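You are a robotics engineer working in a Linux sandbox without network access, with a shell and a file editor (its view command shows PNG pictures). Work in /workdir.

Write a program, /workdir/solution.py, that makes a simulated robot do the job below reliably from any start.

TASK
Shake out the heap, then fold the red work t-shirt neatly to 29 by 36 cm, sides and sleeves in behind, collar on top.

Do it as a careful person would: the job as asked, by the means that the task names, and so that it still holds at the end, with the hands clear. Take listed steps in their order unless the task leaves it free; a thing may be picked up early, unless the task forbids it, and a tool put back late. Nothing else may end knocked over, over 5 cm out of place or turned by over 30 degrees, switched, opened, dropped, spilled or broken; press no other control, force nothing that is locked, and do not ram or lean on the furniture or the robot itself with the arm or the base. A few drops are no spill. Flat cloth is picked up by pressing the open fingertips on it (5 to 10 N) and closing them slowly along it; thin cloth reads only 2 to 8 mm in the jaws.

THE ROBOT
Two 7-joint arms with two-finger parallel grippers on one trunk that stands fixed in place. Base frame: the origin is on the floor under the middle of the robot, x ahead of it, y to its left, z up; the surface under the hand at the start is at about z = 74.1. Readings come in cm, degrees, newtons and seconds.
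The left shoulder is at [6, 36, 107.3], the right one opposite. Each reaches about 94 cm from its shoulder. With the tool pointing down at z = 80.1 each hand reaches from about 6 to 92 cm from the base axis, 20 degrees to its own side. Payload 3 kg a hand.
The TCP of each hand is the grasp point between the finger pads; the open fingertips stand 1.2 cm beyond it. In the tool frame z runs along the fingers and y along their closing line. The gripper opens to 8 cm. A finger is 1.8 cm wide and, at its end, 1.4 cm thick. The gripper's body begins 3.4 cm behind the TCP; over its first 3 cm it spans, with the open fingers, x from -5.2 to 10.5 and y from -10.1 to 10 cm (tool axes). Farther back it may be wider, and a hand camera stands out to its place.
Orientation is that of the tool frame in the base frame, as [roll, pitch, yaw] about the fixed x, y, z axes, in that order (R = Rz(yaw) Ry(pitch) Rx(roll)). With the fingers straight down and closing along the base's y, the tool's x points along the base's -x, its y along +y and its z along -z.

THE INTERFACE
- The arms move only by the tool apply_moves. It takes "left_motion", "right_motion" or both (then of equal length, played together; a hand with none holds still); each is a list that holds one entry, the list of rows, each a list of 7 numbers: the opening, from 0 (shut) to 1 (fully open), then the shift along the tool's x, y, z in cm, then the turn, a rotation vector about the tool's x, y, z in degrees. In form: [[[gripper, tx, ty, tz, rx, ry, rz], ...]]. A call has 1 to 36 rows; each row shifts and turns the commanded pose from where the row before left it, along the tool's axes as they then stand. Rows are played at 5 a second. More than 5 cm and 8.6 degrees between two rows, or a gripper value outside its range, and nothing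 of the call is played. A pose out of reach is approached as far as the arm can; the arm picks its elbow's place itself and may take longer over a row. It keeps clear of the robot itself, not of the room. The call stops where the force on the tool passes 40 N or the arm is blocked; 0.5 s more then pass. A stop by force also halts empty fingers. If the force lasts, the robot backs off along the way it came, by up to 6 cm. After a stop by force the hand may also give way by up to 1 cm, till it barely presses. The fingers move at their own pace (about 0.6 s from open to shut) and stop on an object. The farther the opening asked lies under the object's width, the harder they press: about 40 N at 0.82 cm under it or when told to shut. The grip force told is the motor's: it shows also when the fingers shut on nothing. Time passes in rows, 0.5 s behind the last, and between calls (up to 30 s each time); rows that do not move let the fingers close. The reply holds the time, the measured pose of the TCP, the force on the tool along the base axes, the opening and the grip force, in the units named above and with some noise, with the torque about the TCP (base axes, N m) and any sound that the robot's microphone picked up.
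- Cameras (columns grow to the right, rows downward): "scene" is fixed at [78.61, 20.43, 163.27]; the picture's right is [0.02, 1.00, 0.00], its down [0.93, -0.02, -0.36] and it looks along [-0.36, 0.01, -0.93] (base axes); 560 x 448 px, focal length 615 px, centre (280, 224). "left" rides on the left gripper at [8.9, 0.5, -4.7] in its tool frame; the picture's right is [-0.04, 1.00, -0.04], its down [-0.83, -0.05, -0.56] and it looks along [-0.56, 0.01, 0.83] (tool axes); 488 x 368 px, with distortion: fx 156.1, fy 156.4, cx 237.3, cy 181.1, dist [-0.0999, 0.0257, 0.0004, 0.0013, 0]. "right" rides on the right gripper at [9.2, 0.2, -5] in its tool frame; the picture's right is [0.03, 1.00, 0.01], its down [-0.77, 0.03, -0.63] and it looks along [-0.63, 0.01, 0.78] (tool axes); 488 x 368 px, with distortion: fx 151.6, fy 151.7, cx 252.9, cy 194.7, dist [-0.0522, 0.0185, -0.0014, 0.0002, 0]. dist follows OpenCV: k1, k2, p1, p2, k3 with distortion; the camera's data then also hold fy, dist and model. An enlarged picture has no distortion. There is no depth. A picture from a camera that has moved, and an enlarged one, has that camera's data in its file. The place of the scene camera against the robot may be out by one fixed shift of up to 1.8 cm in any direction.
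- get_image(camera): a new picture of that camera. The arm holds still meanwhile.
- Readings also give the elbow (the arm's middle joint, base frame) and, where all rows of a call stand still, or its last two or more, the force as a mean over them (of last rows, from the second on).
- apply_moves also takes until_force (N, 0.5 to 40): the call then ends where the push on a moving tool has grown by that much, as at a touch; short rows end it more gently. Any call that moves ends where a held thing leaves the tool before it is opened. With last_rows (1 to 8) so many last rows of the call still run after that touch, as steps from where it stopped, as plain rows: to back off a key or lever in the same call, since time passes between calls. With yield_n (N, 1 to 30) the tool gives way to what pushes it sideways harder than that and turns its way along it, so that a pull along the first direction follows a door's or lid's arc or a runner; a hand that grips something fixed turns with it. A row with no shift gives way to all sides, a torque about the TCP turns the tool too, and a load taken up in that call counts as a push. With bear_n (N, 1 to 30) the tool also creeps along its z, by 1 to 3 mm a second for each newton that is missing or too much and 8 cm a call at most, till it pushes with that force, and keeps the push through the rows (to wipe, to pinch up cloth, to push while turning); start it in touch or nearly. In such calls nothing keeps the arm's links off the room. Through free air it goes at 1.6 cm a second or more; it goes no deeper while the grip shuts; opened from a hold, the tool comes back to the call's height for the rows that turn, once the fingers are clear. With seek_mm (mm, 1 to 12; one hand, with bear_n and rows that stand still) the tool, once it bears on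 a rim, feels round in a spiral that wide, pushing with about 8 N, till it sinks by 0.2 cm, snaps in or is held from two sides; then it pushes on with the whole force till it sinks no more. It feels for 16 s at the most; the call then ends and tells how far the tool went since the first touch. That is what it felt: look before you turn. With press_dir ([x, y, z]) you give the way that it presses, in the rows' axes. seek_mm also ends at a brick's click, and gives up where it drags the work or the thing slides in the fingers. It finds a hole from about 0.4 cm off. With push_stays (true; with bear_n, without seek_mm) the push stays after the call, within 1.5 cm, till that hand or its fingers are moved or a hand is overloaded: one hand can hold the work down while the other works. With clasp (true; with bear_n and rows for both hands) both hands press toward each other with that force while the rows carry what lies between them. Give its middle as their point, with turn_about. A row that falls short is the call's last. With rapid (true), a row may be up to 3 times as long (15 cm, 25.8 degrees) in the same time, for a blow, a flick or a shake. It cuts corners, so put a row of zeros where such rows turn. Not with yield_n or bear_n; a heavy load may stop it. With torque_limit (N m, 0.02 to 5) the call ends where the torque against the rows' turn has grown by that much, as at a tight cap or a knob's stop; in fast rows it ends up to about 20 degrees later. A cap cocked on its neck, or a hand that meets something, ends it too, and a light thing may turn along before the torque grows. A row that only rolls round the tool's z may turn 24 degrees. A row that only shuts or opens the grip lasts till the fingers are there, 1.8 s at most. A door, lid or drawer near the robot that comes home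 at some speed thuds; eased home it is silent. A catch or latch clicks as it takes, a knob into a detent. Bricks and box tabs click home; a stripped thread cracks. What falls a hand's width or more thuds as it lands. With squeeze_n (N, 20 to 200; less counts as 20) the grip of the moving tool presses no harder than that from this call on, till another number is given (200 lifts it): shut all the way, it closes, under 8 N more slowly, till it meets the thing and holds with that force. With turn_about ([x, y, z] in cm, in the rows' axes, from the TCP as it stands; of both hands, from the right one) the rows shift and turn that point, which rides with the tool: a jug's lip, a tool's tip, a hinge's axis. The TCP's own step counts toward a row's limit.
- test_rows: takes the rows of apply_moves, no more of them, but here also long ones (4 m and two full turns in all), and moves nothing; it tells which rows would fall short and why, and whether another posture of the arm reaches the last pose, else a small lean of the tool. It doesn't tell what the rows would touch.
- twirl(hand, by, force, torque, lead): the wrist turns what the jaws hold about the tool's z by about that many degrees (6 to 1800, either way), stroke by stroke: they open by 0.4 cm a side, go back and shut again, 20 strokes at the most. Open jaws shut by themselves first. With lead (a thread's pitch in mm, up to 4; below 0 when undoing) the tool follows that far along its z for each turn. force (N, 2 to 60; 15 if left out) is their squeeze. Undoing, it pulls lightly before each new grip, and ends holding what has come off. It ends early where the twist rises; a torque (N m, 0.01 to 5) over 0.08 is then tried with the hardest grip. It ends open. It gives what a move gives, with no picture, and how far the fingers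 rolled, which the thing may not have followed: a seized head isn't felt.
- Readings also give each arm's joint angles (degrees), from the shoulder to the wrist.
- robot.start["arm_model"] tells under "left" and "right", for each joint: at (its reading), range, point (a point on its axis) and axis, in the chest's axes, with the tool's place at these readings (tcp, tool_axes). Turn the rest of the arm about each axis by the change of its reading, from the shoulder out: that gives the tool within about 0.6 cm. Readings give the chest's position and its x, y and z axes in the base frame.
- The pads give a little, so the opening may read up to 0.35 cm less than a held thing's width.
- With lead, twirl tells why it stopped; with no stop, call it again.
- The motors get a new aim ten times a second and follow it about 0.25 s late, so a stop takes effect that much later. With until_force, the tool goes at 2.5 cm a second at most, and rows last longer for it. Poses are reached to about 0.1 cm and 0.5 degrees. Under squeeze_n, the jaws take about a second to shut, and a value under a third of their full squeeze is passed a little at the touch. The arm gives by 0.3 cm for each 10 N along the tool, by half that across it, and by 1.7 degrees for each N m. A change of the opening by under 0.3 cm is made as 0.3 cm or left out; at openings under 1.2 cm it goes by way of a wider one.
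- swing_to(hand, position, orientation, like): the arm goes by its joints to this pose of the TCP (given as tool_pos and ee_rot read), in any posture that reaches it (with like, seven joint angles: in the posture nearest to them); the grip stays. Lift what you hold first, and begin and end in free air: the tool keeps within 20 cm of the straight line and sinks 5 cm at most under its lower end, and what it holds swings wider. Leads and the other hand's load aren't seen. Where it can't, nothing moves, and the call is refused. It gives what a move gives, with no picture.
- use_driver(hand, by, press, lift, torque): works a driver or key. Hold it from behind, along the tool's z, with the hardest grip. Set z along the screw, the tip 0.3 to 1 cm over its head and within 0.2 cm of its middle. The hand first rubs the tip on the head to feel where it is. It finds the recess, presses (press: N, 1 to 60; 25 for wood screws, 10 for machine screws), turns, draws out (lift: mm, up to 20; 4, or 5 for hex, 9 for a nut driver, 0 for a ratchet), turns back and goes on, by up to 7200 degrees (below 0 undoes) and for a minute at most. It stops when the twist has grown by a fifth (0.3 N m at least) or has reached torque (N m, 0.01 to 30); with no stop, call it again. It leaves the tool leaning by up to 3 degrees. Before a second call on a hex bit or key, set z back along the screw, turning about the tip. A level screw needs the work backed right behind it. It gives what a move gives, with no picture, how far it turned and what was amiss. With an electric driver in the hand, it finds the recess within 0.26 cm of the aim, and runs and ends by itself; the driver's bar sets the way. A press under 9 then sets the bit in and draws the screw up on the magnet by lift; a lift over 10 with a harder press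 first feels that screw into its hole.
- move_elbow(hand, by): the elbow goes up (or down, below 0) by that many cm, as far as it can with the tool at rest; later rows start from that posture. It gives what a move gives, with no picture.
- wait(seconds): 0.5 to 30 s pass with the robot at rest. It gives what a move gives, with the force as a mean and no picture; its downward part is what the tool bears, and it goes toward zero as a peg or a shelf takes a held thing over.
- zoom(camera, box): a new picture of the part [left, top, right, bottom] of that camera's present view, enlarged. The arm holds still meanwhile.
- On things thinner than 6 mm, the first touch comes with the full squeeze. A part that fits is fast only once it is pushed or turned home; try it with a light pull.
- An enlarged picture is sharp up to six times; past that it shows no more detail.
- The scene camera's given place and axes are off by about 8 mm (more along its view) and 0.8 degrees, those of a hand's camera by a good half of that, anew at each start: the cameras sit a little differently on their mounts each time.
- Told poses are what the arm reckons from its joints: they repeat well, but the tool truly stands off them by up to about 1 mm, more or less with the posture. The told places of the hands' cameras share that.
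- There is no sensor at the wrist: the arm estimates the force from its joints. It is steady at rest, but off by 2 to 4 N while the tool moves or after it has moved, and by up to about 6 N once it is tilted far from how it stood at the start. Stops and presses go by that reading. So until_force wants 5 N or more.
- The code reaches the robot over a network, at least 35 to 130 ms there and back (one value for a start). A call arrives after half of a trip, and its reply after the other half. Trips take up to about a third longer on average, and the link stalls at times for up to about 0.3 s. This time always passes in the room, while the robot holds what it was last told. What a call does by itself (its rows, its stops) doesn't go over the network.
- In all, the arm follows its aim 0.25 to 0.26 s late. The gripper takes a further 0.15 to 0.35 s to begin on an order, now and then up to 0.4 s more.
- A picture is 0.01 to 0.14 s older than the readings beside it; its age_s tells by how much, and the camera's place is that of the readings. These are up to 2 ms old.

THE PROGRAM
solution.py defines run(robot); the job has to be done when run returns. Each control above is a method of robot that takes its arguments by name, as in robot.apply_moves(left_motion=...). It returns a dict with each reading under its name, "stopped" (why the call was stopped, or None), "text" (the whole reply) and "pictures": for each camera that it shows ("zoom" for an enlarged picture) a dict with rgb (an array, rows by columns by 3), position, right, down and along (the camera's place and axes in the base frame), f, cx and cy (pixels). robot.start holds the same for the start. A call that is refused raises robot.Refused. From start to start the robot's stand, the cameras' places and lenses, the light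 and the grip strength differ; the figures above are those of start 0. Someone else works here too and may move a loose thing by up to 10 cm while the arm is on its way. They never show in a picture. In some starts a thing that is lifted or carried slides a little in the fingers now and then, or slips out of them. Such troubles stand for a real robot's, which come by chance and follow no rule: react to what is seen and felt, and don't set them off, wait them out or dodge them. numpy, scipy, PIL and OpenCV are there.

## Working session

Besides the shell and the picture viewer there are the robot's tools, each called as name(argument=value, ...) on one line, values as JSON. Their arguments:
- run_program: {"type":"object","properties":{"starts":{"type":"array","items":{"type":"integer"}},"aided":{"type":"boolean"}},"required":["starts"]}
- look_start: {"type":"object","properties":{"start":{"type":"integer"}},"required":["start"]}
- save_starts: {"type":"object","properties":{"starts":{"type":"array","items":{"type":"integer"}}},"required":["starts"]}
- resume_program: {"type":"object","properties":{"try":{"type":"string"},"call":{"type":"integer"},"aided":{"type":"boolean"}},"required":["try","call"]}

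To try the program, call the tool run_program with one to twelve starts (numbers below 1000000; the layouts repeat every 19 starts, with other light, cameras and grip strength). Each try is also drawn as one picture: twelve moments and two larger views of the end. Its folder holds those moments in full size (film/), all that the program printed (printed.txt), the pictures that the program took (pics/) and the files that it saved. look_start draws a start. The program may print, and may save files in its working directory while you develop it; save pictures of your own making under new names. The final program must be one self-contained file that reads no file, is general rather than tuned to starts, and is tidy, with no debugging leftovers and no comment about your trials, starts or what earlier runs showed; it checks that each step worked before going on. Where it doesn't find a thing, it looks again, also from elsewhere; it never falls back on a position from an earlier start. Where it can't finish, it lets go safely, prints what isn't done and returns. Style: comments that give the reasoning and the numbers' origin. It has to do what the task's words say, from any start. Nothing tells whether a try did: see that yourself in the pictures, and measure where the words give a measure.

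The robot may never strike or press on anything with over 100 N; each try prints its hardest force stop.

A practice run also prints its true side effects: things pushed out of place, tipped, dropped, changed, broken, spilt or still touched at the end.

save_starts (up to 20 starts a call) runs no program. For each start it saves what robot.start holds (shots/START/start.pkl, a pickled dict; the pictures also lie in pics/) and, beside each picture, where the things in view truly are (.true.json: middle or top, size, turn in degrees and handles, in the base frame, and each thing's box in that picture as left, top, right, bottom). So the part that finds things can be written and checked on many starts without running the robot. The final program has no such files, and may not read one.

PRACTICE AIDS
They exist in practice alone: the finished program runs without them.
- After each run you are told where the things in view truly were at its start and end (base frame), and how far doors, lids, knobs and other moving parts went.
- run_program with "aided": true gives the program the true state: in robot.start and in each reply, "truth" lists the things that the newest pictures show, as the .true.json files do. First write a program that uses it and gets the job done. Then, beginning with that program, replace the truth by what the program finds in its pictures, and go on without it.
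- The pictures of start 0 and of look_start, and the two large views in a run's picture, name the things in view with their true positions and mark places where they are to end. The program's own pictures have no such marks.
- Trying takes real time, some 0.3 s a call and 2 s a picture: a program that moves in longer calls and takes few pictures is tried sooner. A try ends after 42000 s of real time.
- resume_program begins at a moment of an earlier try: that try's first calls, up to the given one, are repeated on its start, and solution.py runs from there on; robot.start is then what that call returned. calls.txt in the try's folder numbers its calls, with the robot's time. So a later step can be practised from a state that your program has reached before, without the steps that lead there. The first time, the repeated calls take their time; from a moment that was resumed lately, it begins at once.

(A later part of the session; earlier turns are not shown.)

```bash
cd /workdir && ls && cat build.sh && wc -l src/*.py && cat src/a_core.py
```

```text
__pycache__
build.sh
exp
pics
runs
shots
solution.py
src
start0
tools
view
#!/bin/sh
cd /workdir && cat src/a_core.py src/b_eyes.py src/c_shirt.py src/d_job.py "$@" src/z_debug.py > solution.py && python -m py_compile solution.py
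  262 src/a_core.py
  115 src/b_eyes.py
  104 src/c_shirt.py
  436 src/d_job.py
   69 src/z_debug.py
  986 total
import cv2
import numpy as np
from scipy import ndimage, optimize
from scipy.spatial.transform import Rotation

HANDS = ("left", "right")
SHOULDER = {"left": np.array([6.0, 36.0, 107.3]), "right": np.array([6.0, -36.0, 107.3])}
NOMINAL_TOP = 74.1      # told height of the table; the true one is felt at the start
TIP = 1.2               # the fingertips stand this far beyond the TCP
JAW = 8.0               # full opening
PX = 4.0                # pixels per cm in the top views


class Mishap(Exception):
    """A step went wrong: the hands let go, and a new look decides how to go on."""


# ---------------------------------------------------------------- geometry

def turn(axis, degrees):
    return Rotation.from_euler(axis, degrees, degrees=True).as_matrix()


def unit(v):
    return np.asarray(v, float) / max(np.linalg.norm(v), 1e-9)


def heading(v):
    return float(np.degrees(np.arctan2(v[1], v[0])))


def along(degrees):
    return np.array([np.cos(np.radians(degrees)), np.sin(np.radians(degrees))])


def wrap(degrees, period=360.0):
    return (degrees + period / 2) % period - period / 2


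def tool(yaw=0.0, lean=0.0, toward=None):
    """Tool axes: fingers down, closing across the heading `yaw`, the camera behind them,
    and then the fingertips swung out by `lean` toward a heading (`yaw` if none is given)."""
    toward = yaw if toward is None else toward
    return turn("z", toward) @ turn("y", -lean) @ turn("z", yaw - toward) @ np.diag([-1.0, 1.0, -1.0])


class Frame:
    """Axes of the table: origin at the front right corner of its top, x into its depth,
    y along its front edge to the left, z up. All planning is done in these axes."""

    def __init__(self, origin, yaw):
        self.origin, self.axes = np.array(origin, float), turn("z", yaw)

    def to_base(self, p):
        return np.asarray(p, float) @ self.axes.T + self.origin

    def from_base(self, p):
        return (np.asarray(p, float) - self.origin) @ self.axes


# ---------------------------------------------------------------- pictures

def project(camera, points):
    """Pixels of base-frame points; points that the lens can't show land outside the picture."""
    d = np.asarray(points, float) - camera["position"]
    depth = np.maximum(d @ camera["along"], 1e-3)
    x, y = d @ camera["right"] / depth, d @ camera["down"] / depth
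    r2 = np.minimum(x * x + y * y, 9.0)
    k1, k2, p1, p2, k3 = (0,) * 5 if camera.get("dist") is None else camera["dist"]
    radial = 1 + k1 * r2 + k2 * r2 ** 2 + k3 * r2 ** 3
    x, y = (x * radial + 2 * p1 * x * y + p2 * (r2 + 2 * x * x),
            y * radial + p1 * (r2 + 2 * y * y) + 2 * p2 * x * y)
    pixels = np.stack([camera["cx"] + camera["f"] * x - 0.5,
                       camera["cy"] + camera.get("fy", camera["f"]) * y - 0.5], -1)
    pixels[r2 >= 9.0] = -100
    return pixels


def sample(picture, points):
    """The picture's colours at a grid of base-frame points, and which of them it shows."""
    pixels = project(picture, points).astype(np.float32)
    rows, columns = picture["rgb"].shape[:2]
    seen = (pixels >= 0).all(-1) & (pixels[..., 0] <= columns - 1) & (pixels[..., 1] <= rows - 1)
    rgb = cv2.remap(np.ascontiguousarray(picture["rgb"]), pixels[..., 0], pixels[..., 1], cv2.INTER_LINEAR,
                    borderMode=cv2.BORDER_REPLICATE)
    return rgb, seen


def chroma(rgb):
    """Redness and greenness as log ratios: shade drops out, and a colour cast is a mere offset."""
    log = np.log(cv2.GaussianBlur(rgb.astype(np.float32), (0, 0), 0.8) + 4.0)
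    return np.stack([log[..., 0] - log[..., 1], log[..., 1] - (log[..., 0] + log[..., 2]) / 2], -1)


def disc(radius_cm):
    size = 2 * int(round(radius_cm * PX)) + 1
    return cv2.getStructuringElement(cv2.MORPH_ELLIPSE, (size, size))


def morph(mask, operation, radius_cm):
    return cv2.morphologyEx(mask.astype(np.uint8), operation, disc(radius_cm)) > 0


def signed_distance(mask):
    """Distance to the mask's outline in cm: above 0 inside, below 0 outside."""
    return np.where(mask, ndimage.distance_transform_edt(mask) - 0.5, 0.5 - ndimage.distance_transform_edt(~mask)) / PX


def largest(mask, weight=None):
    """The connected part of a mask with the most pixels (or the most weight)."""
    labels, count = ndimage.label(mask)
    if count == 0:
        return mask
    sums = ndimage.sum(mask if weight is None else weight, labels, np.arange(1, count + 1))
    return labels == 1 + np.argmax(sums)


class Grid:
    """A raster over a plane, PX cells to the cm: rows along the first axis, columns along the second."""

    def __init__(self, low, high):
        self.low = np.array(low, float)
        self.x, self.y = np.meshgrid(*(np.arange(a, b, 1 / PX) for a, b in zip(low, high)), indexing="ij")
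        self.shape = self.x.shape

    def level(self, z):
        return np.stack([self.x, self.y, np.full(self.shape, float(z))], -1)

    def points(self, mask):
        return np.argwhere(mask) / PX + self.low

    def at(self, image, points):
        cells = (np.asarray(points, float).reshape(-1, 2) - self.low) * PX
        return ndimage.map_coordinates(image, cells.T, output=float, order=1, mode="nearest")

    def outline(self, mask):
        contours, _ = cv2.findContours(mask.astype(np.uint8), cv2.RETR_EXTERNAL, cv2.CHAIN_APPROX_NONE)
        return max(contours, key=len)[:, 0, ::-1] / PX + self.low

    def fill(self, polygon):
        cells = np.round((np.asarray(polygon) - self.low)[:, ::-1] * PX).astype(np.int32)
        return cv2.fillPoly(np.zeros(self.shape, np.uint8), [cells], 1) > 0


# ---------------------------------------------------------------- arms

class Arms:
    """Moves the hands through poses given in the table's axes."""

    def __init__(self, robot):
        self.robot, self.state = robot, robot.start
        self.frame = Frame([0, 0, NOMINAL_TOP], 0.0)
        self.opening = {hand: JAW for hand in HANDS}
        self.aims = {}      # commanded poses in the base frame, where known: rows count from these

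    def call(self, name, **arguments):
        reply = getattr(self.robot, name)(**arguments)
        self.state = {**self.state, **reply}        # a one-handed call tells of that hand alone
        return reply

    def position(self, hand):
        return self.frame.from_base(self.state[hand + "_tool_pos"])

    def axes(self, hand):
        return self.frame.axes.T @ turn("xyz", self.state[hand + "_ee_rot"])

    def aim(self, hand):
        """The pose that the hand is told to hold. After a stop, that is the measured one."""
        if hand not in self.aims:
            return self.position(hand), self.axes(hand)
        return self.frame.from_base(self.aims[hand][0]), self.frame.axes.T @ self.aims[hand][1]

    def gap(self, hand):
        return self.state[hand + "_finger_gap"]

    def shoulder(self, hand):
        return self.frame.from_base(SHOULDER[hand])

    def outward(self, hand, point):
        """Heading from the hand's shoulder to a point."""
        return heading(np.asarray(point)[:2] - self.shoulder(hand)[:2])

    def spare_reach(self, hand, point, axes):
        """How many cm the arm has left at a pose. From arm_model: the wrist lies 20.7 cm behind the
        TCP and 8.8 cm to the side, and 71.9 cm from the shoulder when the arm is quite straight."""
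        d = np.asarray(point) - 20.7 * axes[:, 2] - self.shoulder(hand)
        axial = d @ axes[:, 2]
        return 70.0 - np.hypot(axial, np.linalg.norm(d - axial * axes[:, 2]) - 8.8)

    def track(self, waypoints, step):
        """One pose a row for each hand named. A waypoint maps a hand to a dict with any of
        at, axes and opening; it may also set its own step (cm a row) and least number of rows."""
        now = {hand: dict(zip(("at", "axes"), self.aim(hand)), opening=self.opening[hand])
               for hand in HANDS if any(hand in waypoint for waypoint in waypoints)}
        poses = {hand: [] for hand in now}
        for waypoint in waypoints:
            goal = {hand: {**now[hand], **waypoint.get(hand, {})} for hand in now}
            shift = {hand: np.asarray(goal[hand]["at"], float) - now[hand]["at"] for hand in now}
            spin = {hand: Rotation.from_matrix(now[hand]["axes"].T @ goal[hand]["axes"]).as_rotvec() for hand in now}
            # The interface allows 8.6 degrees for each 5 cm of a row: a radian weighs as 34 cm.
            length = max(max(np.linalg.norm(shift[hand]), 34 * np.linalg.norm(spin[hand])) for hand in now)
            count = max(waypoint.get("rows", 1), int(np.ceil(length / waypoint.get("step", step))))
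            for hand in now:
                poses[hand] += [(now[hand]["at"] + shift[hand] * k / count,
                                 now[hand]["axes"] @ Rotation.from_rotvec(spin[hand] * k / count).as_matrix(),
                                 goal[hand]["opening"]) for k in range(1, count + 1)]
            now = goal
        return poses

    def rows(self, hand, poses):
        (at, axes), rows = self.aim(hand), []
        for next_at, next_axes, opening in poses:
            spin = Rotation.from_matrix(axes.T @ next_axes).as_rotvec(degrees=True)
            rows.append(np.round([opening / JAW, *(axes.T @ (next_at - at)), *spin], 4).tolist())
            at, axes = next_at, next_axes
        return rows

    def play(self, *waypoints, step=4.8, **options):
        """Plays the waypoints, 36 rows a call. Returns why they ended early, or None."""
        poses = self.track(waypoints, step)
        for first in range(0, len(next(iter(poses.values()))), 36):
            part = {hand: poses[hand][first:first + 36] for hand in poses}
            rows = {hand: self.rows(hand, part[hand]) for hand in part}
            table = np.concatenate(list(rows.values()))
            rapid = (np.linalg.norm(table[:, 1:4], axis=1).max() > 4.99
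                     or np.linalg.norm(table[:, 4:], axis=1).max() > 8.55)
            reply = self.call("apply_moves", **{hand + "_motion": [rows[hand]] for hand in rows},
                              **options, **({"rapid": True} if rapid else {}))
            # A row out of reach ends a two-handed call without a stop.
            short = any(np.linalg.norm(part[hand][-1][0] - self.position(hand)) > (3 if rapid else 1.5) for hand in part)
            for hand in part:
                at, axes, self.opening[hand] = part[hand][-1]
                self.aims[hand] = self.frame.to_base(at), self.frame.axes @ axes
                if short or reply["stopped"]:
                    del self.aims[hand]
            if short or reply["stopped"]:
                return reply["stopped"] or "a hand fell short of its aim"
        return None

    def move(self, *waypoints, **options):
        """Plays waypoints that have to be reached."""
        why = self.play(*waypoints, **options)
        if why:
            raise Mishap(why)

    def swing(self, hand, at, axes):
        """Takes an empty hand to a pose by its joints, into the plain elbow-up posture.
        That also undoes whatever the elbow has drifted to during earlier rows."""
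        at, axes = self.frame.to_base(at), self.frame.axes @ axes
        outward = heading(at - SHOULDER[hand])
        sign = -1 if hand == "left" else 1          # the arms are mirror images
        roll = wrap(-sign * (heading(axes[:, 1]) - 90 - outward) + 45) - 45     # its range is -209 to 119
        # The search for a way is a random one, so a refusal is worth another try.
        for _ in range(4):
            try:
                self.call("swing_to", hand=hand, position=at.tolist(), like=[sign * outward, 0, 0, 110, 0, 60, roll],
                          orientation=Rotation.from_matrix(axes).as_euler("xyz", degrees=True).tolist())
            except self.robot.Refused:
                continue
            self.aims[hand] = at, axes
            return
        raise Mishap(f"the {hand} arm finds no way")
```

```bash
cd /workdir && cat src/b_eyes.py src/c_shirt.py
```

```text
# ---------------------------------------------------------------- seeing

RED = 0.28      # redness over grey: the shirt has 0.5 to 0.9, the mat -0.15 or less, walls and floor under 0.15


class View:
    """The table from above: its colours, the shirt's outline and the pale print on it."""

    def __init__(self, grid, rgb, cloth, pale):
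        self.grid, self.rgb, self.cloth, self.pale = grid, rgb, cloth, pale
        self.points = grid.points(cloth)
        self.area = len(self.points) / PX ** 2
        self.depth = signed_distance(cloth)


class Eyes:
    """The hands' cameras. The fixed camera shows only a part of the table and is often behind an arm."""

    def __init__(self, arms):
        self.arms, self.mount, self.grey = arms, {}, {}
        for hand in HANDS:
            picture = arms.state["pictures"][hand]
            axes = turn("xyz", arms.state[hand + "_ee_rot"])
            self.mount[hand] = {**picture, **{key: np.asarray(picture[key]) @ axes for key in ("right", "down", "along")},
                                "position": (np.asarray(picture["position"]) - arms.state[hand + "_tool_pos"]) @ axes}
            # The white gripper fills the picture's lowest rows: it tells this camera's colour cast.
            self.grey[hand] = np.median(chroma(picture["rgb"])[-15:, 100:-100], axis=(0, 1))
        self.deep = self.clutter = self.grid = None

    def camera(self, hand):
        """The hand's camera as it stands now, in the base frame."""
        axes, mount = turn("xyz", self.arms.state[hand + "_ee_rot"]), self.mount[hand]
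        return {**mount, **{key: axes @ mount[key] for key in ("right", "down", "along")},
                "position": axes @ mount["position"] + self.arms.state[hand + "_tool_pos"]}

    def colours(self, hand, points):
        """Takes an enlarged picture of a grid of points: their colours, chroma over grey, and which are seen."""
        points = self.arms.frame.to_base(points)
        size = np.array(self.mount[hand]["rgb"].shape[1::-1])
        pixels = project({**self.camera(hand), "dist": None}, points[::8, ::8]).reshape(-1, 2)
        pixels = pixels[((pixels >= 0) & (pixels < size)).all(1)]
        box = [*np.maximum(pixels.min(0) - 6, 0), *np.minimum(pixels.max(0) + 6, size)] if len(pixels) > 20 else [0, 0, *size]
        picture = self.arms.call("zoom", camera=hand, box=[int(b) for b in box])["pictures"]["zoom"]
        rgb, seen = sample(picture, points)
        return rgb, chroma(rgb) - self.grey[hand], seen

    def survey(self):
        """Finds the table's edges and the corner where other things stand, and sets the table's axes.
        Returns False if no heap on a mat is in view."""
        grid = Grid((5, -55), (135, 125))
        _, tint, seen = self.colours("left", grid.level(0))
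        heap = largest(morph(seen & (tint[..., 0] > RED), cv2.MORPH_OPEN, 2.0))
        if heap.sum() < 150 * PX ** 2:
            return False
        near = morph(heap, cv2.MORPH_DILATE, 5.0)
        mat = np.median(tint[morph(near, cv2.MORPH_DILATE, 8.0) & ~near], axis=0)
        likeness = np.where(near, 1, np.clip(tint @ mat / (mat @ mat), 0, 1) * seen)
        middle = grid.points(heap).mean(0)

        # Turned the right way, the mat's edges are the sharpest steps in the means of rows and columns.
        local = Grid((-62, -62), (62, 62))
        ticks, band, best = local.x[:, 0], np.abs(local.x[:, 0]) < 22, None
        for yaw in np.arange(-25, 25.1, 0.5):
            axes = turn("z", yaw)[:2, :2]
            steps = []
            for x, y in ((local.x[:, band][:, ::4], local.y[:, band][:, ::4]), (local.x[band][::4].T, local.y[band][::4].T)):
                profile = grid.at(likeness, np.stack([x, y], -1) @ axes.T + middle).reshape(x.shape).mean(1)
                steps.append(ndimage.gaussian_filter1d(profile, 2.0, order=1))
            edges = [steps[0] * (ticks < 0), steps[1] * (ticks < 0), -steps[0] * (ticks > 0)]
            score = sum(edge.max() for edge in edges)
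            if best is None or score > best[0]:
                best = score, yaw, axes, [ticks[edge.argmax()] for edge in edges]
        _, yaw, axes, (front, right, back) = best
        corner = middle + axes @ [front, right]
        self.deep = back - front

        # Whatever else is on the table stands at the back left; keep the front right corner of that area.
        other = (grid.points(morph(seen & (likeness < 0.1), cv2.MORPH_OPEN, 1.0)) - corner) @ axes
        other = other[(other[:, 0] > 5) & (other[:, 0] < self.deep - 5) & (other[:, 1] > 25 - right)]
        self.clutter = other.min(0) if len(other) else np.array([self.deep, 120.0])
        self.arms.frame = Frame([*corner, NOMINAL_TOP], yaw)
        self.grid = Grid((-12, -12), (self.deep + 2, 130))
        return True

    def top_view(self, hand="left", grid=None):
        """What lies on the table, as that hand sees it from where it is."""
        grid = grid or self.grid
        rgb, tint, seen = self.colours(hand, grid.level(0.5))
        free = seen & (grid.x < self.deep) & ~((grid.x > self.clutter[0] - 2) & (grid.y > self.clutter[1] - 2))
        red = morph(free & (tint[..., 0] > RED), cv2.MORPH_OPEN, 0.3)
        top = free & (grid.x > 1) & (grid.y > 1) & (grid.x < self.deep - 2)
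        bare = top & ~morph(red, cv2.MORPH_DILATE, 2.0)
        mat = np.median(tint[bare], axis=0) if bare.any() else np.array([-0.25, 0.2])
        green = tint @ mat / (mat @ mat) > 0.5
        # The print is neither red nor green, and counts as cloth where red lies round it.
        cloth = red | (top & ~green & ndimage.binary_fill_holes(morph(red, cv2.MORPH_CLOSE, 4.0)))
        cloth = largest(morph(cloth, cv2.MORPH_OPEN, 0.5), red)
        cloth |= ndimage.binary_fill_holes(cloth) & ~morph(green, cv2.MORPH_OPEN, 0.8)
        pale = morph(cloth, cv2.MORPH_ERODE, 0.8) & ~red
        if red.any():
            pale &= rgb[..., 1] > 1.4 * np.median(rgb[red][:, 1])
        return View(grid, rgb, cloth, pale)

    def hanging(self, hand, holder):
        """Outline points of what hangs from the other hand, on the upright plane through that hand."""
        top = self.arms.position(holder)
        sight = unit((top - self.arms.frame.from_base(self.camera(hand)["position"]))[:2])
        across = np.array([-sight[1], sight[0], 0.0])
        grid = Grid((-25, -15), (25, top[2] + 5))
        _, tint, seen = self.colours(hand, [*top[:2], 0] + grid.x[..., None] * across + grid.y[..., None] * [0, 0, 1])
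        red = morph(seen & (tint[..., 0] > RED + 0.1), cv2.MORPH_OPEN, 0.5)
        points = grid.points(largest(morph(red, cv2.MORPH_CLOSE, 1.0)))
        return [*top[:2], 0] + points[:, :1] * across + points[:, 1:] * [0, 0, 1]


# ---------------------------------------------------------------- the shirt's shape

# Half the outline of the t-shirt lying flat, in cm across from its middle and up from the hem.
HEM, ARMPIT, CUFF, SLEEVE, NECK = (22.5, 0.0), (23.0, 39.8), (28.3, 40.3), (35.8, 54.0), (7.7, 69.3)
HALF = np.array([HEM, ARMPIT, CUFF, SLEEVE, NECK, (3.5, 67.4)])
PATTERN = np.concatenate([HALF, HALF[::-1] * [-1, 1]])


def resample(polygon, spacing):
    """Evenly spaced points round a closed polygon."""
    closed = np.concatenate([polygon, polygon[:1]])
    run = np.concatenate([[0], np.cumsum(np.linalg.norm(np.diff(closed, axis=0), axis=1))])
    stations = np.arange(0, run[-1], spacing)
    return np.stack([np.interp(stations, run, closed[:, k]) for k in (0, 1)], -1)


PATTERN_GRID = Grid((-70, -35), (70, 105))
PATTERN_DEPTH = signed_distance(PATTERN_GRID.fill(PATTERN))
PATTERN_RIM = np.concatenate([PATTERN, resample(PATTERN, 3.0)])


class Layout:
    """The shirt lying flat but for one straight crease that runs roughly along the table's front edge.
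    Parameters: the hem's middle (2), the heading from hem to collar, the size,
    the crease's distance from the origin and the heading of its normal, which points to the cloth."""

    def __init__(self, parameters):
        self.parameters = np.asarray(parameters, float)
        x, y, self.heading, self.size, self.offset, normal = parameters
        self.origin, self.normal = np.array([x, y]), along(normal)
        self.axes = np.stack([along(self.heading - 90), along(self.heading)])
        self.misfit = np.inf

    def spread(self, points):
        """Where points of the pattern would lie without the crease."""
        return self.origin + self.size * np.asarray(points, float) @ self.axes

    def to_pattern(self, points):
        return (np.asarray(points, float) - self.origin) @ self.axes.T / self.size

    def beyond(self, points):
        """Distance of table points from the crease, on the cloth's side."""
        return np.asarray(points) @ self.normal - self.offset

    def mirror(self, points):
        return points - 2 * self.beyond(points)[..., None] * self.normal

    def place(self, points):
        """Where points of the pattern lie."""
        flat = self.spread(points)
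        return np.where(self.beyond(flat)[..., None] < 0, self.mirror(flat), flat)

    def errors(self, view, outline):
        """How far the seen outline is from the modelled one, and how far the model sticks out of the cloth."""
        inside = np.maximum(*(PATTERN_GRID.at(PATTERN_DEPTH, self.to_pattern(points))
                              for points in (outline, self.mirror(outline))))
        return np.concatenate([np.minimum(inside, self.beyond(outline)),
                               np.minimum(view.grid.at(view.depth, self.place(PATTERN_RIM)), 0)])


def straight_side(outline, facing):
    """The line along the longest straight stretch of one side of an outline: its distance from the origin
    and the heading of its normal, which points into the cloth and lies within 30 degrees of `facing`."""
    def support(normal):
        distance = outline @ along(normal)
        return distance < np.percentile(distance, 8) + 1.5
    normal = max(facing + np.arange(-30.0, 31.0), key=lambda normal: support(normal).sum())
    line = cv2.fitLine(outline[support(normal)].astype(np.float32), cv2.DIST_L1, 0, 0.01, 0.01).ravel()
    normal += wrap(heading(line[:2]) - 90 - normal, 180)
    return float(line[2:] @ along(normal)), normal


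def fit_layout(view):
    """The layout that best explains the outline: a coarse search over all headings and
    crease positions, and then least squares from the best few."""
    outline = resample(view.grid.outline(view.cloth), 2.0)
    offset, normal = straight_side(outline, 0)
    out, side = along(normal), along(normal + 90)
    middle = (np.max(outline @ side) + np.min(outline @ side)) / 2
    reach = np.max(outline @ out)
    guesses = []
    for angle in range(0, 360, 6):
        corners = Layout([0, 0, angle, 1, 0, 0]).spread(PATTERN)
        # The part that lies farthest from the crease is taken as the unfolded one.
        start = ((reach - np.max(corners @ out)) * out
                 + (middle - (np.max(corners @ side) + np.min(corners @ side)) / 2) * side)
        options = [Layout([*(start + a * out + b * side), angle, 1, offset, normal])
                   for a in (-2, 0, 2, 5) for b in (-4, -2, 0, 2, 4)]
        costs = [np.minimum(np.abs(option.errors(view, outline)), 4).mean() for option in options]
        guesses.append((min(costs), options[int(np.argmin(costs))].parameters))

    def residuals(parameters):
        # Sizes differ by some percent only. Many small terms keep the robust loss from discounting that.
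        return np.append(Layout(parameters).errors(view, outline), np.full(100, 7 * (parameters[3] - 1)))

    layouts = []
    for _, guess in sorted(guesses, key=lambda guess: guess[0])[:8]:
        layout = Layout(optimize.least_squares(residuals, guess, loss="cauchy", f_scale=0.7,
                                               x_scale=[1, 1, 2, 0.03, 1, 1], max_nfev=40).x)
        layout.misfit = np.minimum(np.abs(layout.errors(view, outline)), 4).mean()
        layouts.append(layout)
    return min(layouts, key=lambda layout: layout.misfit)
```

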